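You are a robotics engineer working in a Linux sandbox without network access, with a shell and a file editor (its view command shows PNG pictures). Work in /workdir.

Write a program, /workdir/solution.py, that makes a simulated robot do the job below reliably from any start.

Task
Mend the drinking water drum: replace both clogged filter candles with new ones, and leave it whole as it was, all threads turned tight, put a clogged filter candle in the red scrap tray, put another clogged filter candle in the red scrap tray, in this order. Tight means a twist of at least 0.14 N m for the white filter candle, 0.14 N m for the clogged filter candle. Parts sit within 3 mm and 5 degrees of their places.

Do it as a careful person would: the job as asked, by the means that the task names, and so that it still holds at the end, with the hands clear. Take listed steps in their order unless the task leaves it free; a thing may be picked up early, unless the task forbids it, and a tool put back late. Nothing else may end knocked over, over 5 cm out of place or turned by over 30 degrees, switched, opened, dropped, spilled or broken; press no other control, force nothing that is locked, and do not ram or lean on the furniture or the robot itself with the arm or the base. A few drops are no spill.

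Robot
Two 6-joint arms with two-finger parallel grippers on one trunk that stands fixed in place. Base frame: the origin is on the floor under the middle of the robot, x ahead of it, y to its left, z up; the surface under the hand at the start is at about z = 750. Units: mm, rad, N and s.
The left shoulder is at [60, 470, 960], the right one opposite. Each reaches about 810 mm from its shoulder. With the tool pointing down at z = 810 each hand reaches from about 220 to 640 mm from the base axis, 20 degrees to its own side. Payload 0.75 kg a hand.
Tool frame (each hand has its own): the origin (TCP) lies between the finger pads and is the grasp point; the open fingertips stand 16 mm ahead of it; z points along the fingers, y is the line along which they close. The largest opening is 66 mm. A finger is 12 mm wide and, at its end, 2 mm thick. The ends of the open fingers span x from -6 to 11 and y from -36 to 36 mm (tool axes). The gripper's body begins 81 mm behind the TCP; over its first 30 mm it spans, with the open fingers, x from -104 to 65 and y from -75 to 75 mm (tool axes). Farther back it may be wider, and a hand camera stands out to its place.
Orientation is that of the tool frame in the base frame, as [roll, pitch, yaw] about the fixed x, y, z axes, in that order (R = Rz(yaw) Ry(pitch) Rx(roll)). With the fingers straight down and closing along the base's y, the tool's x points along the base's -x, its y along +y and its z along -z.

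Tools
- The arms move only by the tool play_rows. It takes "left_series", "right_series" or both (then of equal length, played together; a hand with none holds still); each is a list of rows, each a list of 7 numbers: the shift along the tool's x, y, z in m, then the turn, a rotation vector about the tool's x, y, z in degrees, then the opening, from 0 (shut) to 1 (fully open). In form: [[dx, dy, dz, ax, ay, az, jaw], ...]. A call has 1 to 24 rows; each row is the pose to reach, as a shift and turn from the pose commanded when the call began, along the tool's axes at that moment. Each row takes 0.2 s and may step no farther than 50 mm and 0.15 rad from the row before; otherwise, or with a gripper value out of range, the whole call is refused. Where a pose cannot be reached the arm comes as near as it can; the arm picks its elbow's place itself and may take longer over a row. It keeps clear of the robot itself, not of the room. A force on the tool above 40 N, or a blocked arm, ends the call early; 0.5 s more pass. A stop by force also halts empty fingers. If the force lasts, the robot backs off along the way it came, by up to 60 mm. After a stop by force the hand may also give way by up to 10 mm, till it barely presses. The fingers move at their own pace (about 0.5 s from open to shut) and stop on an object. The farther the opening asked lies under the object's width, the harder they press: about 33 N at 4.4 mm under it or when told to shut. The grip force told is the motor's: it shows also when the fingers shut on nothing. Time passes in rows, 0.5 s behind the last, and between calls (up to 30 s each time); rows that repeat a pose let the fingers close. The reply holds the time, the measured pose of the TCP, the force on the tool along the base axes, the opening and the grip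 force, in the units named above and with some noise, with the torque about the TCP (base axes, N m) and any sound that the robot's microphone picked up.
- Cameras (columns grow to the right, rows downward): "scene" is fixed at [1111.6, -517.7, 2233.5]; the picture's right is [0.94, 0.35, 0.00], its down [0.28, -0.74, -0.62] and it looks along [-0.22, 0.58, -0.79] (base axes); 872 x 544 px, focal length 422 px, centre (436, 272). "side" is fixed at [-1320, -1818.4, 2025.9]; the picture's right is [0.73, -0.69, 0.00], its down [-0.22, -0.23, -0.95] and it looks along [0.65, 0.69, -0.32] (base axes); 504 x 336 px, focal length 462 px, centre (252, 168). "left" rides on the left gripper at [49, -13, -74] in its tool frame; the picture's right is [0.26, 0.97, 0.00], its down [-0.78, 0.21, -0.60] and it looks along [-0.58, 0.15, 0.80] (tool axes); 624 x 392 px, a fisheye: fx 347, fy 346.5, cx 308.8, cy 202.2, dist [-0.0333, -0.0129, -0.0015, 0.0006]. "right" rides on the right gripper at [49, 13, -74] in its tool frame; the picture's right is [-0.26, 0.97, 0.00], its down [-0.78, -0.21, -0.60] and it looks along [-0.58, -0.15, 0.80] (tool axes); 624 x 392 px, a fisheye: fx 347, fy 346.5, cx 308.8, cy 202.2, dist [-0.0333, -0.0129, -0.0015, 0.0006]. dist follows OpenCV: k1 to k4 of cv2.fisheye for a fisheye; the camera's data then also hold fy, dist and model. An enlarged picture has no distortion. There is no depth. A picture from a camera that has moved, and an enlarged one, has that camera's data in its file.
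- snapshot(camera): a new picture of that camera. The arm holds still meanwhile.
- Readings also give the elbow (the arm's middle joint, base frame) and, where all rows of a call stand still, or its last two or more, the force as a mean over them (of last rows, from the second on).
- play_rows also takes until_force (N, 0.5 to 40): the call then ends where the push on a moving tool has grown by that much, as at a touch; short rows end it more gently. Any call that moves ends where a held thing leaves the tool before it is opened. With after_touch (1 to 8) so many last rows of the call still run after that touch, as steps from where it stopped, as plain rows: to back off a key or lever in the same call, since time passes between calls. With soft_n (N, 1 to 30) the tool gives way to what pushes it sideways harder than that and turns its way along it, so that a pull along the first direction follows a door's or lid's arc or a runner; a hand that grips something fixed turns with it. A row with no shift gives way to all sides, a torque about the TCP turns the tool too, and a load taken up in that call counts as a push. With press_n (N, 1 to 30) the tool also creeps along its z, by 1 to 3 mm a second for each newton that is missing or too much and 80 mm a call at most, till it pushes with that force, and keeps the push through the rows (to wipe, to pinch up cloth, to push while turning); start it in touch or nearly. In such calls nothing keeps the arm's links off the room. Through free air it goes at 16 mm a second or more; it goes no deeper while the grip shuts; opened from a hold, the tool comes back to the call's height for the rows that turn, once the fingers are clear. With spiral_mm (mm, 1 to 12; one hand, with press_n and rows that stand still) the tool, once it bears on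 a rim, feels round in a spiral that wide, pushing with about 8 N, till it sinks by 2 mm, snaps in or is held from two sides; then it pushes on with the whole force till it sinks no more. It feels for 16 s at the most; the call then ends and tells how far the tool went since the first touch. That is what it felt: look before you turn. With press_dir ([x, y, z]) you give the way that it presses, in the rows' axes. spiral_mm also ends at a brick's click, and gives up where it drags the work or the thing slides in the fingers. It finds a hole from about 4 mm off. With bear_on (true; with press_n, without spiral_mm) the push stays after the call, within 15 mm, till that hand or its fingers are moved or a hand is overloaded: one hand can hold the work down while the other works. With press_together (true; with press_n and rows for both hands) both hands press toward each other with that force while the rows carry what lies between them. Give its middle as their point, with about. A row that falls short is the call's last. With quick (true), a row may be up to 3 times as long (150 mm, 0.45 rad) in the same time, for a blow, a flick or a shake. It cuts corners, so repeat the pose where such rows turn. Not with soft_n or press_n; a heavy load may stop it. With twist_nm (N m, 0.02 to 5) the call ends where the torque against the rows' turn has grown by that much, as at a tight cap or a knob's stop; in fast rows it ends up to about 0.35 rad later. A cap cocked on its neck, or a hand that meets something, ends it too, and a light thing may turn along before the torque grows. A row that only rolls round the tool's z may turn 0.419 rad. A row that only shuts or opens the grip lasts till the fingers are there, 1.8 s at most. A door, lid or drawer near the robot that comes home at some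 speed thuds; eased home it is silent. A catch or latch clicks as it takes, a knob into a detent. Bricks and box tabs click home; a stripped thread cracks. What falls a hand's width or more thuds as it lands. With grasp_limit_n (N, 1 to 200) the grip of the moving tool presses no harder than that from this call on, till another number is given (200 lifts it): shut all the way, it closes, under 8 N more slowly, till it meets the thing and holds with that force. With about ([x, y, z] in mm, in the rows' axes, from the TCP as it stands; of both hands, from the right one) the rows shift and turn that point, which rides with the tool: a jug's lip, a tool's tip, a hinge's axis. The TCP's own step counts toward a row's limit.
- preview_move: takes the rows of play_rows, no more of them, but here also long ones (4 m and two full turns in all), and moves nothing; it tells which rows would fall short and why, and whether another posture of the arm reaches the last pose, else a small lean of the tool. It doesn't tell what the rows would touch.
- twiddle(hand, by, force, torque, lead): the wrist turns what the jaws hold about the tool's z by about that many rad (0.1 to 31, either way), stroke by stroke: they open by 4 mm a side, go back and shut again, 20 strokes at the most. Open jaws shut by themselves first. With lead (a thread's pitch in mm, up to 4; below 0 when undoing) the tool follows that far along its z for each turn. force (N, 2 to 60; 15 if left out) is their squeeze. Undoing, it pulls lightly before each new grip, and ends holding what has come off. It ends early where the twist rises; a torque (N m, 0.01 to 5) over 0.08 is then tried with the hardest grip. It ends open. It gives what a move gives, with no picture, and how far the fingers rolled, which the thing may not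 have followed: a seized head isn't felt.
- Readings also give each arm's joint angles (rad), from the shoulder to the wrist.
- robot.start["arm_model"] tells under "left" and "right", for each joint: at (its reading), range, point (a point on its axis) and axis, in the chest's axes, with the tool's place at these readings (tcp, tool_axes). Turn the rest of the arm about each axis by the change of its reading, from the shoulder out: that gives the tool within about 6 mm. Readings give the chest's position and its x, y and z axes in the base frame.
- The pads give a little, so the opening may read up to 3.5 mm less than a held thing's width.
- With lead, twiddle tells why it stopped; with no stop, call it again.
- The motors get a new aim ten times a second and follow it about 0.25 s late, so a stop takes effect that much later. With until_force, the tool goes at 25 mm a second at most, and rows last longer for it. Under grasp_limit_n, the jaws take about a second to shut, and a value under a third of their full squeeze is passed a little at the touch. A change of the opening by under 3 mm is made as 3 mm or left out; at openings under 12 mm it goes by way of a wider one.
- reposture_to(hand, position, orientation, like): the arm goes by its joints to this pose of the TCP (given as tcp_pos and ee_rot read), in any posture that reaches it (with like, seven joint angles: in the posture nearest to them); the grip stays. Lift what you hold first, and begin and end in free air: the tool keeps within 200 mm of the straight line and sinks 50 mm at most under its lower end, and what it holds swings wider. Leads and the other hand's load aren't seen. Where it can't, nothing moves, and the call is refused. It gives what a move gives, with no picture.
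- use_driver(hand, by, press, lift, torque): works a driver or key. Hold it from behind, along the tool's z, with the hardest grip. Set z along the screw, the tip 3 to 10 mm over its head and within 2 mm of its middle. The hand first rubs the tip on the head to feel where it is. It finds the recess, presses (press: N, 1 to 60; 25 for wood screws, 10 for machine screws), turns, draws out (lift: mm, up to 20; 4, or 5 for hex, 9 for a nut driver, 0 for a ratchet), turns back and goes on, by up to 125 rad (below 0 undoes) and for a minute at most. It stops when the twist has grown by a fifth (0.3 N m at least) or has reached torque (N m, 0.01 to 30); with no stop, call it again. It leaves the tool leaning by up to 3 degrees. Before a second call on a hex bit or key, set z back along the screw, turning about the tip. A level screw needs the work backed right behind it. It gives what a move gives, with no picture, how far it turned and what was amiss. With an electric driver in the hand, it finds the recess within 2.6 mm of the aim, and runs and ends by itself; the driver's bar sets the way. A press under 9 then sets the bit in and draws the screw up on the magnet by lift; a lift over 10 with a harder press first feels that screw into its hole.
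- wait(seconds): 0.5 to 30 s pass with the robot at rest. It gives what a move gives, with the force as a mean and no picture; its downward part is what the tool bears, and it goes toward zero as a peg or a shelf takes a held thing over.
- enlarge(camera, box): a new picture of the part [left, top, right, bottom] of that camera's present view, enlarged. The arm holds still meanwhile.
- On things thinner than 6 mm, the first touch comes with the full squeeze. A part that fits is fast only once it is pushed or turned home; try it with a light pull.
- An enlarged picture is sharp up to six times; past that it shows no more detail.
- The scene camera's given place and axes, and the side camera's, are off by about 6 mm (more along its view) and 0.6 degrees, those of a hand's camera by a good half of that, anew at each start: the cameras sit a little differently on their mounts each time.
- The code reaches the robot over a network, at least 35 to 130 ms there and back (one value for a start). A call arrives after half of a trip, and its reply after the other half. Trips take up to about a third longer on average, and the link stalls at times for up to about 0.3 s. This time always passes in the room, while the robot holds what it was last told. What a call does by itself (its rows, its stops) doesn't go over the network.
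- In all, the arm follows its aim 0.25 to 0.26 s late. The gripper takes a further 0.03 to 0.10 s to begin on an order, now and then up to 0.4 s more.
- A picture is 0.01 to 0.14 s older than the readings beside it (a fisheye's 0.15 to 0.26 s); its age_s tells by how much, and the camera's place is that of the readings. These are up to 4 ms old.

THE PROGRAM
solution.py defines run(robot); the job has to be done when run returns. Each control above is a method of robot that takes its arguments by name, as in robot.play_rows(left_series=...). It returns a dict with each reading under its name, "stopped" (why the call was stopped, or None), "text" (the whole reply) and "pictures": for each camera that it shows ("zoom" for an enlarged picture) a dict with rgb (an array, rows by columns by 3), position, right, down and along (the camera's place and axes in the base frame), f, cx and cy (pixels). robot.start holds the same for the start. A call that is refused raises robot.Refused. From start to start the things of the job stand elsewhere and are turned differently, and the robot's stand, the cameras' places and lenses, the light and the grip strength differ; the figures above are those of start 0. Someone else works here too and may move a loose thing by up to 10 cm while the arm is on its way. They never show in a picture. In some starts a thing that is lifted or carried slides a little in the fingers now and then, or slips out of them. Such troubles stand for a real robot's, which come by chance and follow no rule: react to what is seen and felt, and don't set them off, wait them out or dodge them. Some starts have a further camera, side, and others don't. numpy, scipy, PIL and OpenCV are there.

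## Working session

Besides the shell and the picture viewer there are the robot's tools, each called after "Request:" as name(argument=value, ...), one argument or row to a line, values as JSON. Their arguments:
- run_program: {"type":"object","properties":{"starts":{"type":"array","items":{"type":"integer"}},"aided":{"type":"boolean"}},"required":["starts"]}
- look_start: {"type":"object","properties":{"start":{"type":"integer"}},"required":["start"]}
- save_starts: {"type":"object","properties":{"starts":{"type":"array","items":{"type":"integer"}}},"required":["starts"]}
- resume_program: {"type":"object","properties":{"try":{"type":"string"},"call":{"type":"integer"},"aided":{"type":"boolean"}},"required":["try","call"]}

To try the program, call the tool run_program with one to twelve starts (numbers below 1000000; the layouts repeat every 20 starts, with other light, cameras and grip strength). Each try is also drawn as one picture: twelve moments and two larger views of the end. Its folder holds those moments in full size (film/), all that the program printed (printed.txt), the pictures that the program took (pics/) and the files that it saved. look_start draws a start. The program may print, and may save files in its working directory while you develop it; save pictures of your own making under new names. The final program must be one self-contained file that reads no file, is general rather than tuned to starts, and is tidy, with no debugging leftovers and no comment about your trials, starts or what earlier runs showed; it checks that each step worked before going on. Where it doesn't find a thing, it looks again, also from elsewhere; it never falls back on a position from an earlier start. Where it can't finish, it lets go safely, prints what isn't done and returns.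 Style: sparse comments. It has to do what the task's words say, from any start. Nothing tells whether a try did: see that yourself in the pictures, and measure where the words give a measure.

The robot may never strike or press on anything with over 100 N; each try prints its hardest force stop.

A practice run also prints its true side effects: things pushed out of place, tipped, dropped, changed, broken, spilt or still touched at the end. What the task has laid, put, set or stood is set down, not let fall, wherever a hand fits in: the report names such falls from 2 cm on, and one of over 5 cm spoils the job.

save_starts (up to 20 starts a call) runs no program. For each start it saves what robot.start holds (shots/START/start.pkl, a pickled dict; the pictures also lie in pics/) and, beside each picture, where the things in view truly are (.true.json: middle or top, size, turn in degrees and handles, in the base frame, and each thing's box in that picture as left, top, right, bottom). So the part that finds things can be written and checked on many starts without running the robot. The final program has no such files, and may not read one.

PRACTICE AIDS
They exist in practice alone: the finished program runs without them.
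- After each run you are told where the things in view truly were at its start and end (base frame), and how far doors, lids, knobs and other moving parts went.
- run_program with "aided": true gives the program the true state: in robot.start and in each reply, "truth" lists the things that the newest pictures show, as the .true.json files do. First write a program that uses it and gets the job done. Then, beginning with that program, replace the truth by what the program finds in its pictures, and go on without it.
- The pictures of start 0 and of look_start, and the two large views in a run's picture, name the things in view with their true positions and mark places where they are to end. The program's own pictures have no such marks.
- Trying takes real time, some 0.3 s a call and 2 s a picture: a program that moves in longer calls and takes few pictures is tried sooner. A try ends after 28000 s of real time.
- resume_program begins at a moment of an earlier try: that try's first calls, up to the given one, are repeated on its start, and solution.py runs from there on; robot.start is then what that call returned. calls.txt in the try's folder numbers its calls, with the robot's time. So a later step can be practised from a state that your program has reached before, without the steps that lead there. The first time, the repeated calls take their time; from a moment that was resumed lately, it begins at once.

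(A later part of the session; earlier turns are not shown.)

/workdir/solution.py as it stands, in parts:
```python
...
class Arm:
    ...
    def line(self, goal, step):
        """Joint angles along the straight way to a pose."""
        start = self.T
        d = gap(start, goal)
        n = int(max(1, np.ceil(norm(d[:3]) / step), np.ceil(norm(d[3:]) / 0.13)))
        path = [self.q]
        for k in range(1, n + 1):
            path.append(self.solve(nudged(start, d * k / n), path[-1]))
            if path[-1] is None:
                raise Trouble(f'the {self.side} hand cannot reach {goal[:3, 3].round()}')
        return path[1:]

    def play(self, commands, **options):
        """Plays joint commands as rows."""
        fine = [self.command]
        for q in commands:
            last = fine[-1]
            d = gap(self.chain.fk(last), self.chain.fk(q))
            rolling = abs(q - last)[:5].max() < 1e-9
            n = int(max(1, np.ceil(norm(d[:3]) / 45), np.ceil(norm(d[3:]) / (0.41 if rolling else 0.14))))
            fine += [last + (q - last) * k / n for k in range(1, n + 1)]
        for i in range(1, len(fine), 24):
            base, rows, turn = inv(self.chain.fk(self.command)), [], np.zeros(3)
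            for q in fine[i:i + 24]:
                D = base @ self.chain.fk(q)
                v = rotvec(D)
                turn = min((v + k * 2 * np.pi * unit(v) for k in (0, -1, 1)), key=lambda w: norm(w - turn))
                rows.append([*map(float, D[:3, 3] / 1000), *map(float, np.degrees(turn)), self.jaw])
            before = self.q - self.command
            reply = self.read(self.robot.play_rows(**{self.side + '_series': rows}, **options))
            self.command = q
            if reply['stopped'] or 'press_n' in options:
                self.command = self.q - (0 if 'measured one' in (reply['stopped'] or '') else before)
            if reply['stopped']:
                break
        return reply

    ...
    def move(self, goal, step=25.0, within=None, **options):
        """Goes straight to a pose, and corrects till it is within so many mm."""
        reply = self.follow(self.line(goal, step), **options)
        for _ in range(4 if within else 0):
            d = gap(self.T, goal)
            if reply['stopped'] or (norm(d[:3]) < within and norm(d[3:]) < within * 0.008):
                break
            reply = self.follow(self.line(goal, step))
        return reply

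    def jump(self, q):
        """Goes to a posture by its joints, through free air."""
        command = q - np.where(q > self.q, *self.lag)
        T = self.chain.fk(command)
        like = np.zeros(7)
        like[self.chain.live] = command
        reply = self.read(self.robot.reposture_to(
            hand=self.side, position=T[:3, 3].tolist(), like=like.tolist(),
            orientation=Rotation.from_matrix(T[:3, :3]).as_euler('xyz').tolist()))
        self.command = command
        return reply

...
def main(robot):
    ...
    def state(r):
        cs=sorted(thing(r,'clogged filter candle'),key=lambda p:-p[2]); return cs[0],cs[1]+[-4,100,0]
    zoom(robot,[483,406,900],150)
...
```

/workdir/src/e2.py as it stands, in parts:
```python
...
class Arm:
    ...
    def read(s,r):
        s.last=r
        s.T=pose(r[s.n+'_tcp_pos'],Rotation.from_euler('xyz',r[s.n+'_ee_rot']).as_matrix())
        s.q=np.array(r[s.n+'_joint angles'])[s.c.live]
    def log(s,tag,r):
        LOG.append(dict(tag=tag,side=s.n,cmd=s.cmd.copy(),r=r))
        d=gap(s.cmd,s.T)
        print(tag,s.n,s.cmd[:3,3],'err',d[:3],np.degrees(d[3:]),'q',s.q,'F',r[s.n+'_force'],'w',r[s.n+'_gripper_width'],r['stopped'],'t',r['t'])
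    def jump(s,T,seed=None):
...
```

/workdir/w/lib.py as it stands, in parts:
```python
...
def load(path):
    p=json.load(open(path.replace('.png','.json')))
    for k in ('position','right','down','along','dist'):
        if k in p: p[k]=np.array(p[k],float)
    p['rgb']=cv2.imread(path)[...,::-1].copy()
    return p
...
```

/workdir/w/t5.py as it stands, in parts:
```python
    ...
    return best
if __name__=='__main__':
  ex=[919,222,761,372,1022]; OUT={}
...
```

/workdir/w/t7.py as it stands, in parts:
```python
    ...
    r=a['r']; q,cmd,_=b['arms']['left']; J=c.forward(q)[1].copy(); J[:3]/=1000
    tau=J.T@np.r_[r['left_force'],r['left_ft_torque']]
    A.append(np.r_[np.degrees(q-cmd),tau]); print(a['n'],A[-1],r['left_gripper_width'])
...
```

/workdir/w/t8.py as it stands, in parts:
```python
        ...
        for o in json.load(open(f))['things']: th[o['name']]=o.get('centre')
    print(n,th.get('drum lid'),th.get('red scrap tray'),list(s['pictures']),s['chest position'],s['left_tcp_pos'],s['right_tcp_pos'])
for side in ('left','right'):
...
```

```bash
cd /workdir && mkdir -p old && cp src/kin.py old/kin1.py && cp src/arm.py old/arm1.py && mv src/e2.py src/m[2-6].py old/ && cat > src/kin.py <<'E'
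import itertools

import cv2
import numpy as np
from scipy.spatial.transform import Rotation

X, Y, Z = np.eye(3)
norm = np.linalg.norm
rad = np.radians


class Trouble(Exception):
    pass


def unit(v):
    v = np.asarray(v, float)
    return v / (norm(v, axis=-1, keepdims=True) + 1e-12)


def rot(v):
    return cv2.Rodrigues(np.asarray(v, float))[0]


def rotvec(R):
    return Rotation.from_matrix(R[:3, :3]).as_rotvec()


def pose(p=(0, 0, 0), R=np.eye(3)):
    T = np.eye(4)
    T[:3, :3], T[:3, 3] = R, p
    return T


def inv(T):
    return pose(-T[:3, :3].T @ T[:3, 3], T[:3, :3].T)


def apply(T, points):
    return np.asarray(points, float) @ T[:3, :3].T + T[:3, 3]


def gap(A, B):
    """Shift and turn that take pose A to pose B, in base axes."""
    return np.r_[B[:3, 3] - A[:3, 3], rotvec(B[:3, :3] @ A[:3, :3].T)]


def nudged(T, d):
    return pose(T[:3, 3] + d[:3], rot(d[3:]) @ T[:3, :3])


def shifted(T, d):
    return pose(T[:3, 3] + d, T[:3, :3])


def backed(T, distance):
    return shifted(T, -distance * T[:3, 2])


def heading(angle):
    return np.array([np.cos(angle), np.sin(angle), 0.0])


def bearing(v):
    return np.arctan2(v[1], v[0])


def downward(azimuth, lean=0.0, roll=0.0):
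    """Axes with z down, leant out toward the azimuth; at roll 0, x lies on the near side."""
    return rot(azimuth * Z) @ rot((np.pi - lean) * Y) @ rot(roll * Z)


class Chain:
    """An arm's kinematics: waist, shoulder, elbow and a wrist whose three axes meet."""

    def __init__(self, start, side):
        model = start['arm_model'][side]
        self.live = [i for i, a in enumerate(model['axis']) if norm(a) > 0.5]
        self.limits = np.array(model['range'])[self.live].T
        upright, axes, points = np.eye(4), [], []
        for i in self.live:
            axis, point = unit(model['axis'][i]), np.array(model['point'][i])
            axes.append(upright[:3, :3] @ axis)
            points.append(apply(upright, point))
            turn = rot(-model['at'][i] * axis)
            upright = upright @ pose(point - turn @ point, turn)
        self.sign = np.sign(np.sum(axes, axis=1))
        self.shoulder = points[1] + start['chest position']
        upper = points[2] - points[1]
        self.crank = np.arctan2(upper[0], upper[2])
        self.links = norm(upper), norm(points[4] - points[2]), norm(apply(upright, model['tcp']) - points[4])

    def frames(self, q):
        """Poses of the elbow, the wrist and the tool."""
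        a = q * self.sign
        R = rot(a[0] * Z) @ rot((a[1] + self.crank) * Y)
        elbow = pose(self.shoulder + self.links[0] * R[:, 2], R @ rot((a[2] - self.crank) * Y))
        wrist = elbow @ pose(self.links[1] * Z, rot(a[3] * Z) @ rot(a[4] * Y))
        return elbow, wrist, wrist @ pose(self.links[2] * Z, rot(a[5] * Z))

    def fk(self, q):
        return self.frames(q)[2]

    def stretch(self, T):
        """How many mm the wrist could go farther out."""
        return sum(self.links[:2]) - norm(backed(T, self.links[2])[:3, 3] - self.shoulder)

    def ik(self, T):
        """The postures with the elbow up that give this pose, whatever the joints' limits."""
        upper, fore, hand = self.links
        d = backed(T, hand)[:3, 3] - self.shoulder
        span = norm(d)
        if not 100 < span < upper + fore:
            return []
        rise = np.arccos((upper ** 2 + span ** 2 - fore ** 2) / (2 * upper * span))
        bend = np.arccos((span ** 2 - upper ** 2 - fore ** 2) / (2 * upper * fore))
        a = [bearing(d), np.arccos(d[2] / span) - rise - self.crank, bend + self.crank]
        M = (rot(a[0] * Z) @ rot((a[1] + a[2]) * Y)).T @ T[:3, :3]
        return [self.sign * np.r_[a, bearing(s * M[:, 2]), s * np.arccos(np.clip(M[2, 2], -1, 1)),
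                                  np.arctan2(s * M[2, 1], -s * M[2, 0])] for s in (1, -1)]
E
cat > src/arm.py <<'E'


class Arm:
    """One arm, moved by its true joint angles: the readings, their offsets and the gears' slack."""

    SLACK = rad([0.23, 0, 0, 0.18, 0, 0.65])

    def __init__(self, robot, side):
        self.robot, self.side = robot, side
        self.chain = Chain(robot.start, side)
        self.offset, self.slack = np.zeros(6), np.zeros(6)
        self.jaw, self.held, self.hold = 1.0, None, None
        # How far each joint comes to rest from its command, after rising and after falling.
        self.lag = rad([[-0.25, 0.2, -0.3, -0.15, -0.15, -0.4], [0.25, 2.0, 0.8, 0.15, 0.3, 0.4]])
        self.raw = np.array(robot.start[side + '_joint angles'])[self.chain.live]
        self.read(robot.start)
        self.command = self.raw.copy()

    def read(self, reply):
        raw = np.array(reply[self.side + '_joint angles'])[self.chain.live]
        self.slack = np.clip(self.slack + self.raw - raw, -self.SLACK, self.SLACK)
        self.raw, self.width = raw, reply[self.side + '_gripper_width']
        self.twist = np.dot(reply[self.side + '_ft_torque'], self.T[:3, 2])
        return reply

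    @property
    def q(self):
        return self.raw + self.offset + self.slack

    @property
    def T(self):
        return self.chain.fk(self.q)

    def azimuth(self, p):
        return bearing(p - self.chain.shoulder)

    def postures(self, T, margin=0.06):
        low, high = self.chain.limits + self.offset
        return [q for q in self.chain.ik(T) if (q > low + margin).all() and (q < high - margin).all()]

    def solve(self, T, near):
        """The posture for a pose that continues from a given one, or None."""
        return next((q for q in self.postures(T, 0.0) if abs(q - near)[3:].max() < 1.2), None)

    def line(self, goal, step, q=None):
        """Postures along the straight way to a pose, or None."""
        path = [self.q if q is None else q]
        start = self.chain.fk(path[0])
        d = gap(start, goal)
        n = int(max(1, np.ceil(norm(d[:3]) / step), np.ceil(norm(d[3:]) / 0.12)))
        for k in range(1, n + 1):
            path.append(self.solve(nudged(start, d * k / n), path[-1]))
            if path[-1] is None:
                return None
        return path[1:]

    def play(self, commands, **options):
        """Plays joint commands as rows."""
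        fine = [self.command]
        for q in np.clip(commands, *(self.chain.limits + [[0.01], [-0.01]])):
            last = fine[-1]
            d = gap(self.chain.fk(last), self.chain.fk(q))
            turn = abs(q - last)[5] / 0.41 if abs(q - last)[:5].max() < 1e-9 else abs(q - last)[5] / 0.14
            n = int(np.ceil(max(1, norm(d[:3]) / 45, turn, norm(d[3:]) / 0.14 * (abs(q - last)[:5].max() > 1e-9))))
            fine += [last + (q - last) * k / n for k in range(1, n + 1)]
        for i in range(1, len(fine), 24):
            base, rows, turn = inv(self.chain.fk(self.command)), [], np.zeros(3)
            for q in fine[i:i + 24]:
                D = base @ self.chain.fk(q)
                v = rotvec(D)
                turn = min((v + k * 2 * np.pi * unit(v) for k in (0, -1, 1)), key=lambda w: norm(w - turn))
                rows.append([*map(float, D[:3, 3] / 1000), *map(float, np.degrees(turn)), self.jaw])
            lag = self.raw - self.command
            reply = self.read(self.robot.play_rows(**{self.side + '_series': rows}, **options))
            self.command = q
            if reply['stopped']:
                self.command = self.raw - (0 if 'measured one' in reply['stopped'] else lag)
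                break
        return reply

    def follow(self, path, learn=True):
        """Follows postures, each joint led by its slack and by what its friction holds it back."""
        first, last, way = self.raw, self.q, np.zeros(6)
        commands = [self.command]
        for q in path:
            moves = abs(q - last) > 0.0011
            way, last = np.where(moves, np.sign(q - last), way), np.where(moves, q, last)
            lead = way * self.SLACK - np.where(way > 0, *self.lag)
            commands.append(np.where(way != 0, last - self.offset + lead, commands[-1]))
        reply = self.play(commands[1:] + commands[-1:])
        if learn and not reply['stopped']:
            self.learn(first, way)
        return reply

    def learn(self, first, way):
        lag = self.raw - self.command
        for j in np.flatnonzero(way):
            side = int(way[j] < 0)
            moved = (self.raw[j] - first[j]) * way[j] > 0.001
            self.lag[side, j] = lag[j] if moved else lag[j] - way[j] * 0.001
            self.lag[1 - side, j] = (min if side else max)(self.lag[1 - side, j], self.lag[side, j])

    def move(self, goal, step=25.0, within=None, learn=True):
        """Goes straight to a pose, and corrects till it is within so many mm."""
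        for _ in range(5 if within else 1):
            path = self.line(goal, step)
            if path is None:
                raise Trouble(f'the {self.side} hand cannot reach {goal[:3, 3].round()}')
            reply = self.follow(path, learn)
            d = gap(self.T, goal)
            if reply['stopped'] or within and norm(d[:3]) < within and norm(d[3:]) < within * 0.01:
                break
        return reply

    def jump(self, q):
        """Goes to a posture by its joints, through free air."""
        first, way = self.raw, np.sign(q - self.q)
        command = q - self.offset + way * self.SLACK - np.where(way > 0, *self.lag)
        command = np.clip(command, *(self.chain.limits + [[0.02], [-0.02]]))
        T, like = self.chain.fk(command), np.zeros(7)
        like[self.chain.live] = command
        reply = self.read(self.robot.reposture_to(
            hand=self.side, position=T[:3, 3].tolist(), like=like.tolist(),
            orientation=Rotation.from_matrix(T[:3, :3]).as_euler('xyz').tolist()))
        self.command = command
        if not reply['stopped']:
            self.learn(first, way * (abs(self.raw - first) > 0.05))
        return reply

    def grip(self, jaw):
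        self.jaw = jaw
        return self.play([self.command] * 2)

    def roll(self, angle, step=None, **options):
        """Rolls the wrist to a reading."""
        n = int(np.ceil(abs(angle - self.command[5]) / step)) if step else 1
        angles = np.linspace(self.command[5], angle, max(n, 1) + 1)[1:]
        return self.play([np.r_[self.command[:5], a] for a in angles], **options)

    def press(self, force):
        """Leans down on what the hand holds; with no force, lets the joints rest."""
        elbow, _, tool = self.chain.frames(self.q)
        command = self.command.copy()
        for j, joint in ((1, self.chain.shoulder), (2, elbow[:3, 3])):
            lever = (tool[:3, 3] - joint) @ heading(self.azimuth(tool[:3, 3])) / 1000
            command[j] = self.raw[j] + (force * lever / 210 - self.lag[0, j] if force else -self.lag[:, j].mean())
        return self.play([command] * 2)

    def balls(self, q):
        """Balls that cover the forearm, the hand and its load: centres and radii."""
        elbow, wrist, tool = self.chain.frames(q)
        half = (self.width if self.held else 66) / 2
        hand = [(2, s * (half + 1), 11, 5) for s in (1, -1)]
        hand += [(0, s * (half + y), z, r) for s in (1, -1) for y, z, r in ((3, -3, 9), (6, -25, 15), (8, -55, 24))]
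        hand += [(0, y, -100, 27) for y in (-55, -20, 20, 55)]
        hand += [(0, 0, -145, 32), (49, 13 * self.chain.sign[0], -74, 13), (-82, 0, -103, 28), (-45, 0, -120, 22)]
        if self.held:
            hand += [(*apply(self.hold, z * Z), r) for z, r in Candle.BALLS]
        hand = np.array(hand, float)
        forearm = np.linspace(wrist[:3, 3], elbow[:3, 3], 6)
        return np.vstack([apply(tool, hand[:, :3]), forearm]), np.r_[hand[:, 3], np.full(6, 38)]
E
cat > src/room.py <<'E'


BOARD = 759.0


def box_distance(points, low, high):
    d = np.maximum(low - points, points - high)
    return norm(np.maximum(d, 0), axis=1) + np.minimum(d.max(1), 0)


class Round:
    """An upright round thing; its frame lies on the middle of its foot."""

    def __init__(self, T):
        self.T = T

    @property
    def p(self):
        return self.T[:3, 3]

    def distance(self, points):
        d = points - self.p
        return box_distance(np.c_[norm(d[:, :2], axis=1), d[:, 2]], (-200, -200), (self.RADIUS, self.HEIGHT))


class Drum(Round):
    RADIUS, HEIGHT = 111.5, 158.0

    def socket(self, k):
        """The mouth of a threaded socket."""
        return apply(self.T, (100 * k - 50, 0, 38.5))


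class Lid(Round):
    RADIUS, HEIGHT = 113.5, 43.0
    KNOB, PLUG = 37.0, 8.0


class Tray:
    HALF, HEIGHT = np.array([85.0, 110.0]), 55.0

    def __init__(self, T):
        self.T = T

    def distance(self, points):
        p = apply(inv(self.T), points)
        wall = abs(box_distance(p[:, :2], 3 - self.HALF, self.HALF - 3)) - 3
        return np.minimum(box_distance(np.c_[wall, p[:, 2]], (-200, -200), (0, self.HEIGHT)), p[:, 2] - 4)


class Candle:
    """Its frame lies on its domed top, with z toward the stem."""

    LENGTH, RADIUS = 127.0, 23.5
    BALLS = (24, 24), (50, 24), (75, 24), (100, 25), (119, 8)

    def __init__(self, T, new):
        self.T, self.new = T, new

    def distance(self, points):
        p = apply(inv(self.T), points)
        return box_distance(np.c_[norm(p[:, :2], axis=1), p[:, 2]], (-30, 0), (26, self.LENGTH))


class Block:
    def __init__(self, T, low, high):
        self.T, self.low, self.high = T, low, high

    def distance(self, points):
        return box_distance(apply(inv(self.T), points), self.low, self.high)


class Room:
    """What the arms have to keep clear of, and ways that do so."""

    def __init__(self, *arms):
        self.arms = arms
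        self.things = [Block(np.eye(4), (-300, -700, 0), (200, 700, 835))]
        self.things += [Block(pose(arm.chain.shoulder), (-100, -70, -200), (70, 70, 40)) for arm in arms]

    def gaps(self, arm, q, skip=()):
        points, radii = arm.balls(q)
        d = points[:, 2] - BOARD
        for thing in self.things:
            if thing not in skip and all(thing is not a.held for a in self.arms):
                d = np.minimum(d, thing.distance(points))
        for other in self.arms:
            if other is not arm and other not in skip:
                centres, sizes = other.balls(other.q)
                d = np.minimum(d, (norm(points[:, None] - centres, axis=2) - sizes).min(1))
        return d - radii

    def rate(self, arm, poses, skip=()):
        """The cost of going straight through these poses, and the posture to begin with."""
        best = np.inf, None
        for first in arm.postures(poses[0]):
            path = [first]
            for T in poses[1:]:
                path += arm.line(T, 60, path[-1]) or [None]
                if path[-1] is None:
                    break
            else:
                stretch = min(arm.chain.stretch(T) for T in poses)
                bend = min(abs(q[4]) for q in path)
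                limit = min(abs(q - arm.offset - arm.chain.limits).min() for q in path)
                gaps = np.min([self.gaps(arm, q, skip) for q in path], axis=0)
                if stretch > 6 and bend > 0.2 and limit > 0.05 and gaps.min() > -3:
                    cost = np.sum(np.maximum(1 - gaps / 25, 0) ** 2) * 2 + max(1 - stretch / 35, 0) ** 2 * 3
                    cost += max(1 - bend / 0.7, 0) ** 2 * 3 + max(1 - limit / 0.3, 0) + 0.25 * abs(first[3])
                    best = min(best, (cost, first), key=lambda b: b[0])
        return best

    def choose(self, arm, options, skip=()):
        """The best of some (cost, poses): the first posture and the poses, or None."""
        best = np.inf, None
        for cost, poses in sorted(options, key=lambda o: o[0]):
            if cost < best[0]:
                extra, q = self.rate(arm, poses, skip)
                if cost + extra < best[0]:
                    best = cost + extra, (q, poses)
        return best[1]

    def go(self, arm, q):
        """Takes an arm to a posture, by way of raised ones where something is in between."""
        def raised(q):
            return np.r_[q[0], min(q[1], -0.4), min(q[2], 1.4), q[3:]]

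        def clearance(route):
            least = np.inf
            for a, b in zip([arm.q] + route, route):
                steps = np.linspace(a, b, int(abs(b - a).max() / 0.07) + 2)
                least = min(least, *(self.gaps(arm, s).min() for s in steps))
            return least

        start, middle = arm.q, (arm.q + q) / 2
        wanted = min(25, self.gaps(arm, start).min() - 2, self.gaps(arm, q).min() - 2)
        routes = [[q], [middle - [0, 0.25, 0, 0, 0, 0], q], [raised(middle), q], [raised(start), q], [raised(q), q],
                  [raised(start), raised(q), q]]
        route = next((r for r in routes if clearance(r) >= wanted), None) or max(routes, key=clearance)
        if clearance(route) < min(wanted, 3):
            raise Trouble(f'the {arm.side} hand has no free way')
        while route:
            try:
                if arm.jump(route[0])['stopped']:
                    return False
                route.pop(0)
            except arm.robot.Refused:
                if abs(route[0] - arm.q).max() < 0.3:
                    raise Trouble(f'the {arm.side} arm refuses its way')
                route.insert(0, (arm.q + route[0]) / 2)
        return True
E
cat > w/t9.py <<'E'
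import sys,pickle
exec(open('../src/kin.py').read()+open('../src/arm.py').read()+open('../src/room.py').read())
np.set_printoptions(precision=3,suppress=True,linewidth=200)
class Rb: pass
for n in (0,7,10):
    r=Rb(); r.start=s=pickle.load(open(f'../shots/{n}/start.pkl','rb'))
    for side in ('left','right'):
        a=Arm(r,side); T=pose(s[side+'_tcp_pos'],Rotation.from_euler('xyz',s[side+'_ee_rot']).as_matrix())
        print(a.chain.sign,a.chain.links,a.chain.shoulder,gap(a.T,T),a.q,a.chain.ik(a.T))
E
cd w && python3 t9.py
```

```text
[-1.  1.  1. -1.  1. -1.] (np.float64(305.8314241538956), np.float64(299.998100001597), np.float64(199.8121352850718)) [ 60.2 470.  959.9] [-0.673  0.142  0.256 -0.    -0.    -0.001] [0.878 0.147 1.393 0.    1.613 0.878] [array([ 0.878,  0.147,  1.393, -0.   ,  1.613,  0.878]), array([ 0.878,  0.147,  1.393,  3.142, -1.613, -2.264])]
[1. 1. 1. 1. 1. 1.] (np.float64(305.84965260729007), np.float64(299.95254624732917), np.float64(199.71817648024117)) [  60.2 -470.   959.9] [ 0.051  0.198  0.388  0.001 -0.    -0.001] [1.059 0.314 1.161 0.    1.681 1.056] [array([ 1.059,  0.314,  1.161, -0.   ,  1.681,  1.056]), array([ 1.059,  0.314,  1.161,  3.142, -1.681, -2.086])]
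[-1.  1.  1. -1.  1. -1.] (np.float64(305.82370738711546), np.float64(299.9587638331476), np.float64(199.70723662260374)) [ 59.8 469.8 960. ] [ 0.373 -0.043  0.321 -0.003 -0.002 -0.   ] [ 0.857 -0.016  1.342 -0.002  1.826  0.855] [array([ 0.857, -0.016,  1.342, -0.002,  1.826,  0.855]), array([ 0.857, -0.016,  1.342,  3.14 , -1.826, -2.287])]
[1. 1. 1. 1. 1. 1.] (np.float64(305.8414295022831), np.float64(300.00354997224105), np.float64(199.82256729602955)) [  59.8 -470.2  960. ] [ 0.075  0.228  0.217  0.002 -0.001 -0.001] [1.089 0.571 0.665 0.    1.922 1.086] [array([1.089, 0.571, 0.665, 0.   , 1.922, 1.086]), array([ 1.089,  0.571,  0.665, -3.142, -1.922, -2.056])]
[-1.  1.  1. -1.  1. -1.] (np.float64(305.8907484707571), np.float64(299.9599973300098), np.float64(199.83939275213237)) [ 60.  469.9 960.2] [ 0.234  0.11   0.169  0.    -0.001 -0.   ] [-0.632  0.042  1.571  0.     1.567 -0.63 ] [array([-0.632,  0.042,  1.571,  0.   ,  1.567, -0.63 ]), array([-0.632,  0.042,  1.571, -3.142, -1.567,  2.512])]
[1. 1. 1. 1. 1. 1.] (np.float64(305.8210751403507), np.float64(299.94574510671794), np.float64(199.7116730515189)) [  60.  -470.1  960.2] [-0.024  0.47  -0.136  0.001 -0.001  0.   ] [ 1.042  0.162  1.189 -0.002  1.803  1.04 ] [array([ 1.042,  0.162,  1.189, -0.002,  1.803,  1.04 ]), array([ 1.042,  0.162,  1.189,  3.14 , -1.803, -2.102])]
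```

```bash
cd /workdir && cat > src/dev.py <<'E'


import pickle, time, os, sys, traceback
np.set_printoptions(precision=2,suppress=True,linewidth=200)
LOG=[]; OUT=open('log.txt','w'); ARMS={}
def say(*a):
    print(*a,file=OUT,flush=True)
class Spy:
    def __init__(s,r): s.r=r; s.start=r.start; s.Refused=r.Refused; s.n=0; s.t=0
    def __getattr__(s,name):
        def call(**kw):
            try: r=getattr(s.r,name)(**kw)
            except s.Refused as e:
                say('REFUSED',name,e); raise
            s.n+=1; s.t=r.get('t',s.t)
            LOG.append(dict(n=s.n,name=name,kw=kw,r=r,who=[f.name for f in traceback.extract_stack()[-9:-1]],arms={k:dict(q=a.q.copy(),raw=a.raw.copy(),slack=a.slack.copy(),command=a.command.copy(),offset=a.offset.copy(),hold=a.hold,width=a.width,jaw=a.jaw) for k,a in ARMS.items()}))
            side=kw.get('hand') or ('left' if 'left_series' in kw else 'right' if 'right_series' in kw else None)
            if side and side+'_tcp_pos' in r:
                extra=[l for l in r['text'].split('\n') if not l.startswith(('t:','left_','right_','chest','left joints','right joints'))]
                say(f'#{s.n} t{s.t} {name[:4]} {side[0]}',len(kw.get(side+'_series',[])),{k:v for k,v in kw.items() if k not in('hand','left_series','right_series','position','orientation','like')} or '',r[side+'_tcp_pos'],'q',np.array(r[side+'_joint angles'])[[0,1,3,4,5,6]],'F',r[side+'_force'],'M',r[side+'_ft_torque'],'w',r[side+'_gripper_width'],*extra)
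            else: say(f'#{s.n}',name,kw.get('camera',''),r['text'] if name=='preview_move' else '')
            return r
        return call
def zoom(robot,P,h,cam='scene'):
    p=robot.start['pictures'][cam]
    d=np.asarray(P,float)-p['position']; z=d@p['along']; c=np.array([p['cx']+p['f']*(d@p['right'])/z, p['cy']+p['f']*(d@p['down'])/z])
    h=h*p['f']/z; H,W=p['rgb'].shape[:2]
    return robot.enlarge(camera=cam,box=[int(max(0,c[0]-h*1.6)),int(max(0,c[1]-h)),int(min(W,c[0]+h*1.6)),int(min(c[1]+h,H))])
def thing(r,name): return [np.array(o['centre']) for o in r['truth'] if o['name']==name]
def tell(r,*names):
    say('   truth',[(o['name'][:4],[int(v) for v in o['centre']],int(o['yaw']),o['tilt']) for o in r.get('truth',[]) if any(n in o['name'] for n in names)])
def run(robot):
    t0=time.time()
    try: main(Spy(robot))
    except Exception:
        say(traceback.format_exc()); print(traceback.format_exc()[-600:])
    finally:
        pickle.dump((robot.start,LOG),open('log.pkl','wb')); say('real',time.strftime('%X',time.gmtime(t0)),time.strftime('%X'))
E
cat > src/m7.py <<'E'
def frame(p,z,x):
    z=unit(z); x=unit(x-(x@z)*z); return pose(p,np.c_[x,np.cross(z,x),z])
def grasp(C,depth,slant): return C@pose(depth*Z,rot(slant*Y))
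KNOWN={(480,350):([2.32,.79,-1.24,-5.19,1.01,.1],[1.53,1.01,-.79,-4.44,.21,.88]),(530,250):([-1.57,.68,-1.09,3.17,1.41,2.76],[.24,1.2,-2.85,-1.48,3.61,-.33])}
def main(robot):
    L=Arm(robot,'left'); R=Arm(robot,'right'); ARMS.update(left=L,right=R)
    D=thing(robot.start,'drum lid')[0]*[1,1,0]+BOARD*Z
    L.offset,R.offset=rad(KNOWN[tuple(D[:2].astype(int))])
    room=Room(L,R); drum=Drum(pose(D,rot(np.pi/2*Z))); lid=Lid(pose(D+150*Z)); tray=Tray(pose(D+[43,-485,0]))
    whites=[Candle(pose(D+[-95,y,131],downward(0)),True) for y in (-535,-445)]
    room.things+=[drum,lid,tray,*whites,Block(pose(D),(-130,-570,0),(-60,-410,16)),Block(pose(D+[219,0,0],rot(rad(30)*Y)),(0,-416,-200),(200,4,305))]
    def snap(a,*n):
        r=robot.snapshot(camera=a.side); tell(r,*n); say('   T',a.T[:3,3],a.T[:3,2],'lag',np.degrees(a.raw-a.command), 'held',apply(a.T@a.hold,63.5*Z) if a.held else ''); return r
    def mv(a,T,**k):
        a.move(T,**k); d=gap(a.T,T); say('   err',d[:3],np.degrees(d[3:]))
    def take(a,th): a.grip(0); a.held=th; a.hold=inv(a.T)@th.T
    def drop(a,jaw=1.0):
        a.held.T=a.T@a.hold; a.press(0); a.grip(jaw); a.held=None
    if D[0]==480:
        park=D+[170,170,0]
        A=downward(L.azimuth((D+park)/2),rad(25)); K=backed(pose(D+187*Z,A),9); P=shifted(K,park-D)
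        room.go(L,L.postures(shifted(K,70*Z))[0]); snap(L,'lid'); mv(L,shifted(K,30*Z),within=1); mv(L,K,step=10,within=1); L.grip(0); snap(L,'lid')
        mv(L,shifted(K,30*Z),step=10); mv(L,shifted(P,30*Z)); mv(L,shifted(P,-135*Z)); mv(L,shifted(P,-158*Z),step=6,learn=False); L.press(0); L.grip(1); snap(L,'lid'); mv(L,shifted(P,-110*Z)); lid.T=pose(park)
        A=downward(L.azimuth(D)); room.go(L,L.postures(pose(D+261*Z+70*A[:,0],A))[0]); r=snap(L,'clog','r drum')
        def far(r): return min(thing(r,'clogged filter candle'),key=lambda p:p[1])
        c=far(r); az=L.azimuth(c); G=pose(c+(63.5-24)*Z,downward(az,0,2.9))
        room.go(L,L.postures(shifted(G,65*Z))[0]); mv(L,shifted(G,45*Z),within=1); snap(L,'clog'); mv(L,G,step=12,within=1); L.grip(0); snap(L,'clog','r drum')
        L.press(12); snap(L,'clog','r drum')
        for k in range(8): L.roll(L.command[5]+0.03); say('   roll lag',np.degrees(L.raw[5]-L.command[5]),L.twist)
        snap(L,'clog','r drum'); L.roll(2.95); L.press(0)
        for k in range(5):
            L.grip(1); snap(L,'clog','r drum'); L.roll(-2.95); L.grip(0); L.roll(2.95)
        L.grip(1); L.read(robot.wait(seconds=2)); snap(L,'clog','r drum'); zoom(robot,c,130); L.roll(0); r=snap(L,'clog','r drum'); c=far(r)
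        G=pose(c+(63.5-24)*Z,downward(az)); mv(L,G,within=1); cand=Candle(pose(c+63.5*Z,downward(az)),False); take(L,cand); snap(L,'clog')
        mv(L,shifted(G,16*Z),step=8); snap(L,'clog','r drum')
        if L.width<40: return
        for d in ((-30,16),(-45,40)):
            mv(L,shifted(G,d[0]*heading(az)+d[1]*Z)); snap(L,'clog','r drum')
        zoom(robot,c-30*Z,100)
        def sock(r):
            o=[o for o in r['truth'] if o['name']=='filter drum']
            if o: drum.T=pose(np.array(o[0]['centre'])*[1,1,0]+BOARD*Z,rot(rad(o[0]['yaw']+180)*Z))
            return drum.socket(0)
        for off in (6,4,2.5,0):
            H=shifted(G,16*Z); mv(L,H,within=1); r=snap(L,'clog','r drum'); s=sock(r); c=far(r)
            H[:2,3]=L.T[:2,3]+s[:2]+[off,0]-c[:2]; mv(L,H,within=1); snap(L,'clog','r drum')
            mv(L,shifted(H,-22*Z),step=5,learn=False); r=snap(L,'clog','r drum'); say('OFF',off,far(r),sock(r))
            if off: mv(L,H,step=8,learn=False)
        L.press(6); L.roll(-2.95); snap(L,'clog','r drum')
        for k in range(3):
            L.press(0); L.grip(1); snap(L,'clog','r drum'); L.roll(2.95); L.grip(0); L.press(6); L.roll(-2.95)
        for k in range(3):
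            L.press(0); L.grip(1); snap(L,'clog','r drum'); L.roll(2.95); L.grip(0); L.press(12)
            r=L.roll(-2.95,step=0.06,twist_nm=0.08); snap(L,'clog','r drum')
            if r['stopped']: break
        for k in range(14):
            L.roll(L.command[5]-0.03); say('   roll lag',np.degrees(L.raw[5]-L.command[5]),L.twist)
            if k%4==3: snap(L,'clog','r drum')
        L.roll(L.raw[5]); L.press(0); L.grip(1); r=snap(L,'clog','r drum'); mv(L,shifted(L.T,70*Z))
        A=downward(L.azimuth(D)); room.go(L,L.postures(pose(D+261*Z+70*A[:,0],A))[0]); sock(snap(L,'clog','r drum'))
        room.go(L,L.postures(shifted(P,-90*Z))[0]); p=thing(snap(L,'lid'),'drum lid')[0]*[1,1,0]+BOARD*Z
        P=shifted(K,p-D); mv(L,shifted(P,-120*Z),within=1); mv(L,shifted(P,-150*Z),step=10,within=1); L.grip(0); snap(L,'lid'); mv(L,shifted(P,30*Z))
        K=shifted(K,drum.p-D); mv(L,shifted(K,30*Z))
        for off in (5,3,1.5):
            H=shifted(K,16*Z); mv(L,H,within=1); r=snap(L,'lid','r drum'); sock(r)
            H[:2,3]=L.T[:2,3]+drum.p[:2]+[off,0]-thing(r,'drum lid')[0][:2]; mv(L,H,within=1); snap(L,'lid','r drum')
            mv(L,shifted(H,-22*Z),step=5,learn=False); snap(L,'lid','r drum'); say('OFF',off)
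            if off>2: mv(L,H,step=8,learn=False)
        L.press(0); L.grip(1); mv(L,shifted(K,70*Z)); snap(L,'lid','r drum'); zoom(robot,D+150*Z,130)
        return
    SL=rad(60); DEEP=70
    def near(r,name,p): return min(thing(r,name),key=lambda c:norm(c-p))
    def meet(giver,taker,depth,slant):
        best=np.inf,None; th=giver.held
        for x,y,z,lean,az in itertools.product((-80,-40),(-280,-245,-210),(110,150),(30,40),(-60,-75,-90)):
            C=backed(pose(D+[x,y,z],downward(rad(az),rad(lean))),63); Gg=C@inv(giver.hold); Gt=grasp(C,depth,slant)
            a,qg=room.rate(giver,[Gg,backed(Gg,70)],[taker]); b,qt=room.rate(taker,[backed(Gt,65),Gt],[giver])
            if a+b+z/100<best[0]: best=a+b+z/100,(C,qg,qt,(x,y,z,lean,az))
        C,qg,qt,o=best[1]; say('meet',best[0],o,qg,qt)
        room.go(giver,qg); mv(giver,C@inv(giver.hold),within=2); snap(giver,'white')
        room.go(taker,qt); C=giver.T@giver.hold; r=snap(taker,'white'); e=near(r,'white filter candle',apply(C,63.5*Z))-apply(C,63.5*Z); say('   off',e)
        C=shifted(C,e); th.T=C; G=grasp(C,depth,slant); mv(taker,backed(G,45),within=1.5); snap(taker,'white'); mv(taker,G,step=12,within=1); snap(taker,'white'); zoom(robot,C[:3,3],120)
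        take(taker,th); snap(taker,'white'); giver.grip(1); giver.held=None; snap(taker,'white'); mv(giver,backed(giver.T,70),step=15); snap(taker,'white')
        room.go(giver,np.r_[0.5,-0.4,1.4,0,1.5,0])
    def lay(a,options):
        q,poses=room.choose(a,[(c,[shifted(C@inv(a.hold),h*Z) for h in (70,0)]) for c,C in options]); say('lay',q,poses[1])
        room.go(a,q); snap(a,'white'); G=poses[1]; mv(a,shifted(G,15*Z),within=2); snap(a,'white'); mv(a,shifted(G,-8*Z),step=6,learn=False); snap(a,'white'); drop(a,0.87); snap(a,'white'); mv(a,backed(a.T,60),step=15); snap(a,'white'); a.jaw=1.0
    room.go(L,np.r_[0.5,-0.4,1.4,0,1.5,0])
    w=whites[0]; opts=[]
    for az in range(0,121,10):
        C=frame(w.T[:3,3],-Z,heading(rad(az))); G=grasp(C,DEEP,SL); opts.append((0,[backed(G,70),G,shifted(G,60*Z)]))
    q,poses=room.choose(R,opts,[w]); say('holder',q,poses[1]); G=poses[1]; w.T=G@inv(grasp(np.eye(4),DEEP,SL))
    room.go(R,q); snap(R,'white'); mv(R,backed(G,45),within=1.5); snap(R,'white'); mv(R,G,step=12,within=1); zoom(robot,G[:3,3],120); take(R,w); snap(R,'white'); mv(R,poses[2],step=12); snap(R,'white')
    meet(R,L,24,0); L.read(robot.wait(seconds=10)); snap(L,'white')
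    A=downward(L.azimuth(D+[-60,-245,0]),rad(10)); room.go(L,L.postures(pose(D+[-80,-200,190],A))[0]); snap(L,'white')
    meet(L,R,DEEP,SL)
    lay(R,[(abs(az)/30+abs(y+300)/30,backed(frame(D+[x,y,25],heading(rad(az)),-Z),63)) for x in (-50,0) for y in (-320,-300,-280) for az in (0,20,40)])
    for k in range(3):
        R.read(robot.wait(seconds=8)); r=snap(R,'white')
    say([o for o in r['truth'] if 'white' in o['name']])
    c=near(r,'white filter candle',apply(w.T,63.5*Z)); a=unit(w.T[:3,2]*[1,1,0]); w.T=backed(frame(c,a,-Z),63.5); G=grasp(w.T,DEEP,rad(65))
    mv(R,backed(G,45),within=1.5); snap(R,'white'); mv(R,backed(G,2),step=12,within=1); take(R,w); snap(R,'white'); mv(R,shifted(G,70*Z)); snap(R,'white')
    lay(R,[(abs(y-45)/10,backed(frame(tray.T[:3,3]+[x,y,29],heading(rad(az)),-Z),63)) for x in (-5,0,5) for y in (35,45,55) for az in (0,10,20)])
    R.read(robot.wait(seconds=8)); snap(R,'white')
E
cat src/kin.py src/arm.py src/room.py src/dev.py src/m7.py > solution.py
cat > w/fake.py <<'E'
# kinematic stand-in for the robot, to catch plain errors before a real try
import pickle,numpy as np,json,glob
from scipy.spatial.transform import Rotation
class Fake:
    class Refused(Exception): pass
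    def __init__(s,n,g):
        s.start=pickle.load(open(f'/workdir/shots/{n}/start.pkl','rb')); s.g=g; s.t=0
        th={}
        for f in glob.glob(f'/workdir/shots/{n}/pics/*.true.json'):
            for o in json.load(open(f))['things']: th[o['name'],str(o.get('centre'))]=o
        s.truth=list(th.values()); D=[o for o in s.truth if o['name']=='drum lid'][0]['centre']
        s.truth+=[dict(name='clogged filter candle',centre=[D[0],D[1]+y,849],yaw=0,tilt=0) for y in (-50,50)]
        s.start['truth']=s.truth
        s.c={k:g['Chain'](s.start,k) for k in ('left','right')}; s.q={k:np.array(s.start[k+'_joint angles'])[s.c[k].live] for k in s.c}; s.w=dict(left=66,right=66)
    def reply(s):
        r=dict(stopped=None,text='',t=round(s.t,1),truth=s.truth,pictures={})
        for k in s.c:
            q=np.zeros(7); q[s.c[k].live]=s.q[k]
            r.update({k+'_joint angles':list(q),k+'_tcp_pos':list(s.c[k].fk(s.q[k])[:3,3].round(1).tolist()),k+'_force':[0,0,0],k+'_ft_torque':[0,0,0],k+'_gripper_width':s.w[k]})
        return r
    def play_rows(s,left_series=None,right_series=None,**kw):
        k='left' if left_series else 'right'; rows=left_series or right_series; T0=s.c[k].fk(s.q[k]); last=np.eye(4); assert len(rows)<=24
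        for r in rows:
            D=s.g['pose'](np.array(r[:3])*1000,s.g['rot'](np.radians(r[3:6]))); d=s.g['gap'](last,D); last=D
            assert np.linalg.norm(d[:3])<=50 and np.linalg.norm(d[3:])<=(0.419 if np.linalg.norm(d[:5])<1e-6 else 0.15),d
            s.q[k]=min(s.c[k].ik(T0@D),key=lambda q:abs(q-s.q[k]).max())
        s.w[k]=max(46,66*rows[-1][6]); s.t+=0.2*len(rows)+0.6
        return s.reply()
    def reposture_to(s,hand,position,orientation,like):
        q=np.array(like)[s.c[hand].live]; s.t+=0.8+abs(q-s.q[hand]).max()/1.4; s.q[hand]=q; return s.reply()
    def snapshot(s,**k): return s.reply()
    def enlarge(s,**k): return s.reply()
    def wait(s,seconds): s.t+=seconds; return s.reply()
if __name__=='__main__':
    import sys
    g={}; exec(open('/workdir/solution.py').read(),g); g['run'](Fake(int(sys.argv[1]),g))
E
cd w && time python3 fake.py 8 && tail -3 log.txt | cut -c1-200 && sed "s/e=near(r,'white filter candle',apply(C,63.5\*Z))-apply(C,63.5\*Z)/e=np.zeros(3)/; s/c=near(r,'white filter candle',apply(w.T,63.5\*Z))/c=apply(w.T,63.5*Z)+8*Z/" ../solution.py > /tmp/s.py && sed 's#/workdir/solution.py#/tmp/s.py#' fake.py > /tmp/fake.py && time python3 /tmp/fake.py 2 && grep -A3 -E "^(meet|holder|lay)" log.txt | cut -c1-200; tail -3 log.txt | cut -c1-200
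```

```text
   T [ 476.21  350.26 1024.16] [ 0.42 -0.03 -0.91] lag [ 0.  0. -0. -0.  0.  0.] held [492.86 349.11 988.36]
#223 enlarge scene 
real 09:02:07 09:02:11
Traceback (most recent call last):
  File "<string>", line 466, in run
  File "<string>", line 566, in main
  File "<string>", line 551, in meet
  File "<string>", line 422, in go
Trouble: the right hand has no free way

holder [ 0.78  0.2   2.65 -2.4   0.82 -0.23] [[   0.49    0.17    0.85  435.  ]
 [   0.09   -0.98    0.15 -285.  ]
 [   0.87    0.     -0.5   820.  ]
 [   0.      0.      0.      1.  ]]
--
meet 1.316464339039142 (-80, -245, 110, 30, -75) [0.73 0.88 0.93 0.51 1.13 1.87] [ 0.74  0.44  1.37  0.35  0.9  -0.73]
#14 t13.6 repo r 0  [404.1, -334.5, 1407.6] q [ 0.69 -0.42  1.45 -0.92  0.82  0.76] F [0, 0, 0] M [0, 0, 0] w 46 
#15 t15.4 repo r 0  [451.8, 4.5, 863.2] q [0.73 0.86 0.98 0.54 1.07 1.89] F [0, 0, 0] M [0, 0, 0] w 46 
#16 t16.4 play r 2  [451.8, 4.5, 863.2] q [0.73 0.86 0.98 0.54 1.07 1.89] F [0, 0, 0] M [0, 0, 0] w 46 
--
meet 1.3113326506687997 (-80, -280, 110, 30, -60) [ 0.88  0.65  1.22  0.12  0.76 -0.24] [0.61 0.83 0.83 0.53 1.45 1.6 ]
#38 t41.0 repo l 0  [430.6, -20.1, 904.5] q [ 0.91  0.64  1.23  0.07  0.74 -0.3 ] F [0, 0, 0] M [0, 0, 0] w 46 
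#39 t42.0 play l 2  [430.6, -20.1, 904.5] q [ 0.91  0.64  1.23  0.07  0.74 -0.3 ] F [0, 0, 0] M [0, 0, 0] w 46 
   err [ 0. -0.  0.] [-0. -0. -0.]
Trouble: the right hand has no free way

real 09:02:12 09:02:20
real	0m5.639s
user	0m5.047s
sys	0m0.577s

real	0m8.743s
user	0m8.801s
sys	0m0.140s
```

```bash
cd /workdir && python3 - <<'E'
import re
s=open('src/room.py').read()
old=s[s.index("    def go(self"):s.index("        while route:")]
new='''    def go(self, arm, q):
        """Takes an arm to a posture, by way of raised ones where something is in between."""
        def clearance(route):
            least = np.inf
            for a, b in zip([start] + route, route):
                steps = np.linspace(a, b, int(abs(b - a).max() / 0.07) + 2)
                least = min(least, *(self.gaps(arm, s).min() for s in steps))
            return least

        def raised(q, by):
            return np.clip(q - [0, by, 0, 0, 0, 0], *(arm.chain.limits + arm.offset + [[0.1], [-0.1]]))

        def drawn(q, by):
            return arm.solve(backed(arm.chain.fk(q), by), q)

        start, routes = arm.q, [[q]]
        for by in (0.2, 0.45):
            last = [v for v in [drawn(q, by * 250)] if v is not None] + [q]
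            middle = raised((start + q) / 2, by)
            routes += [[middle, q], [raised(q, by), q], last, [middle] + last, [raised(start, by), raised(q, by), q],
                       [raised(start, by), middle] + last]
        wanted = min(25, self.gaps(arm, start).min() - 3, self.gaps(arm, q).min() - 3)
        route = next((r for r in routes if clearance(r) >= wanted), None) or max(routes, key=clearance)
        if clearance(route) < min(wanted, 3):
            raise Trouble(f'the {arm.side} hand has no free way')
'''
open('src/room.py','w').write(s.replace(old,new))
s=open('src/m7.py').read()
s=s.replace("L.roll(L.raw[5]); L.press(0); L.grip(1);","L.roll(L.raw[5]); L.press(0); L.grip(1); L.held=None;")
open('src/m7.py','w').write(s)
E
cat src/kin.py src/arm.py src/room.py src/dev.py src/m7.py > solution.py; cd w;  sed "s/e=near(r,'white filter candle',apply(C,63.5\*Z))-apply(C,63.5\*Z)/e=np.zeros(3)/; s/c=near(r,'white filter candle',apply(w.T,63.5\*Z))/c=apply(w.T,63.5*Z)+8*Z/" ../solution.py > /tmp/s.py && time python3 /tmp/fake.py 2 && grep -E "^(meet|holder|lay|#.*repo)" log.txt | cut -c1-200; tail -3 log.txt | cut -c1-200; python3 fake.py 8;  grep -E "repo" log.txt | cut -c1-150; tail -3 log.txt
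```

```text
Traceback (most recent call last):
  File "<string>", line 472, in run
  File "<string>", line 573, in main
  File "<string>", line 562, in lay
TypeError: cannot unpack non-iterable NoneType object

#1 t1.3 repo l 0  [326.6, 331.7, 1278.2] q [ 0.52 -0.45  1.41 -0.06  1.47 -0.07] F [0, 0, 0] M [0, 0, 0] w 66 
holder [ 0.78  0.2   2.65 -2.4   0.82 -0.23] [[   0.49    0.17    0.85  435.  ]
#2 t3.8 repo r 0  [370.1, -300.3, 916.3] q [ 0.77 -0.05  2.7  -2.38  0.75 -0.24] F [0, 0, 0] M [0, 0, 0] w 66 
#3 t4.8 repo r 0  [359.8, -305.3, 843.3] q [ 0.79  0.18  2.68 -2.36  0.76 -0.2 ] F [0, 0, 0] M [0, 0, 0] w 66 
meet 1.3164643390391415 (-80, -245, 110, 30, -75) [0.73 0.88 0.93 0.51 1.13 1.87] [ 0.74  0.44  1.37  0.35  0.9  -0.73]
#14 t13.3 repo r 0  [504.5, -250.8, 1068.7] q [ 0.69  0.06  1.74 -0.92  0.82  0.76] F [0, 0, 0] M [0, 0, 0] w 46 
#15 t15.1 repo r 0  [451.8, 4.5, 863.2] q [0.73 0.86 0.98 0.54 1.07 1.89] F [0, 0, 0] M [0, 0, 0] w 46 
#18 t17.5 repo l 0  [429.1, 46.2, 963.3] q [ 0.77  0.43  1.38  0.3   0.88 -0.79] F [0, 0, 0] M [0, 0, 0] w 66 
#33 t28.1 repo r 0  [334.5, -317.9, 1257.3] q [ 0.49 -0.42  1.45  0.02  1.44 -0.01] F [0, 0, 0] M [0, 0, 0] w 66 
#36 t39.4 repo l 0  [445.6, 45.0, 950.5] q [ 0.85  0.69  0.91 -0.05  1.35 -0.06] F [0, 0, 0] M [0, 0, 0] w 46 
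meet 1.3113326506688 (-80, -280, 110, 30, -60) [ 0.88  0.65  1.22  0.12  0.76 -0.24] [0.61 0.83 0.83 0.53 1.45 1.6 ]
#38 t40.6 repo l 0  [430.6, -20.1, 904.5] q [ 0.91  0.64  1.23  0.07  0.74 -0.3 ] F [0, 0, 0] M [0, 0, 0] w 46 
#41 t43.6 repo r 0  [481.6, -76.5, 962.5] q [0.57 0.79 0.77 0.55 1.52 1.65] F [0, 0, 0] M [0, 0, 0] w 66 
#42 t44.5 repo r 0  [468.8, -56.0, 919.0] q [0.61 0.81 0.88 0.55 1.38 1.6 ] F [0, 0, 0] M [0, 0, 0] w 66 
#55 t52.3 repo l 0  [334.6, 325.0, 1261.6] q [ 0.52 -0.41  1.42 -0.06  1.48 -0.04] F [0, 0, 0] M [0, 0, 0] w 66 
TypeError: cannot unpack non-iterable NoneType object

real 09:02:41 09:02:48
#1 t1.4 repo l 0  [474.2, 358.3, 1022.1] q [ 0.28 -0.03  1.8  -0.05  0.94  0.29] F [0, 0, 0] M [0, 0, 0] w 66 
#16 t18.6 repo l 0  [540.6, 422.0, 1039.2] q [ 0.05  0.14  1.53  0.15  1.05 -0.12] F [0, 0, 0] M [0, 0, 0] w 66 
#17 t19.6 repo l 0  [409.7, 366.0, 1019.3] q [0.24 0.02 1.69 0.09 1.43 0.01] F [0, 0, 0] M [0, 0, 0] w 66 
#19 t22.5 repo l 0  [478.2, 300.2, 954.1] q [ 0.35  0.34  1.46  0.09  1.33 -2.91] F [0, 0, 0] M [0, 0, 0] w 66 
#188 t261.1 repo l 0  [410.3, 367.6, 1019.5] q [0.23 0.02 1.69 0.09 1.43 0.01] F [0, 0, 0] M [0, 0, 0] w 66 
#190 t262.1 repo l 0  [537.3, 425.1, 1047.9] q [ 0.04  0.13  1.52  0.15  1.07 -0.14] F [0, 0, 0] M [0, 0, 0] w 66 
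#191 t263.3 repo l 0  [644.1, 534.3, 867.7] q [-0.16  0.64  1.35  0.21  0.72 -0.26] F [0, 0, 0] M [0, 0, 0] w 66 
   T [ 476.21  350.26 1024.16] [ 0.42 -0.03 -0.91] lag [ 0.  0. -0. -0.  0.  0.] held 
#223 enlarge scene 
real 09:02:49 09:02:53
real	0m8.103s
user	0m8.144s
sys	0m0.141s
```

```bash
cd /workdir && sed -i 's/        return np.minimum(box_distance(np.c_\[wall, p\[:, 2\]\], (-200, -200), (0, self.HEIGHT)), p\[:, 2\] - 4)/        return box_distance(np.c_[wall, p[:, 2]], (-200, -200), (0, self.HEIGHT))/' src/room.py
cat src/kin.py src/arm.py src/room.py src/dev.py src/m7.py > solution.py; cd w;  sed "s/e=near(r,'white filter candle',apply(C,63.5\*Z))-apply(C,63.5\*Z)/e=np.zeros(3)/; s/c=near(r,'white filter candle',apply(w.T,63.5\*Z))/c=apply(w.T,63.5*Z)+8*Z/" ../solution.py > /tmp/s.py && time python3 /tmp/fake.py 2 && grep -E "^(meet|holder|lay)" log.txt | cut -c1-200; tail -3 log.txt | cut -c1-200
```

```text
holder [ 0.78  0.2   2.65 -2.4   0.82 -0.23] [[   0.49    0.17    0.85  435.  ]
meet 1.3164643390391415 (-80, -245, 110, 30, -75) [0.73 0.88 0.93 0.51 1.13 1.87] [ 0.74  0.44  1.37  0.35  0.9  -0.73]
meet 1.3113326506688 (-80, -280, 110, 30, -60) [ 0.88  0.65  1.22  0.12  0.76 -0.24] [0.61 0.83 0.83 0.53 1.45 1.6 ]
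lay [ 0.91  0.77  1.16 -0.51  0.93  1.16] [[ -0.87  -0.     0.5  487.  ]
lay [ 0.52  0.66  1.31 -0.11  0.74  0.24] [[  -0.85   -0.34    0.4   578.78]
   truth [('whit', [435, -195, 826], -90, 0), ('whit', [435, -285, 826], -90, 0)]
   T [ 554.96 -196.57  836.19] [ 0.4   0.14 -0.91] lag [-0. -0.  0. -0. -0.  0.] held 
real 09:03:12 09:03:18
real	0m6.202s
user	0m6.305s
sys	0m0.088s
```

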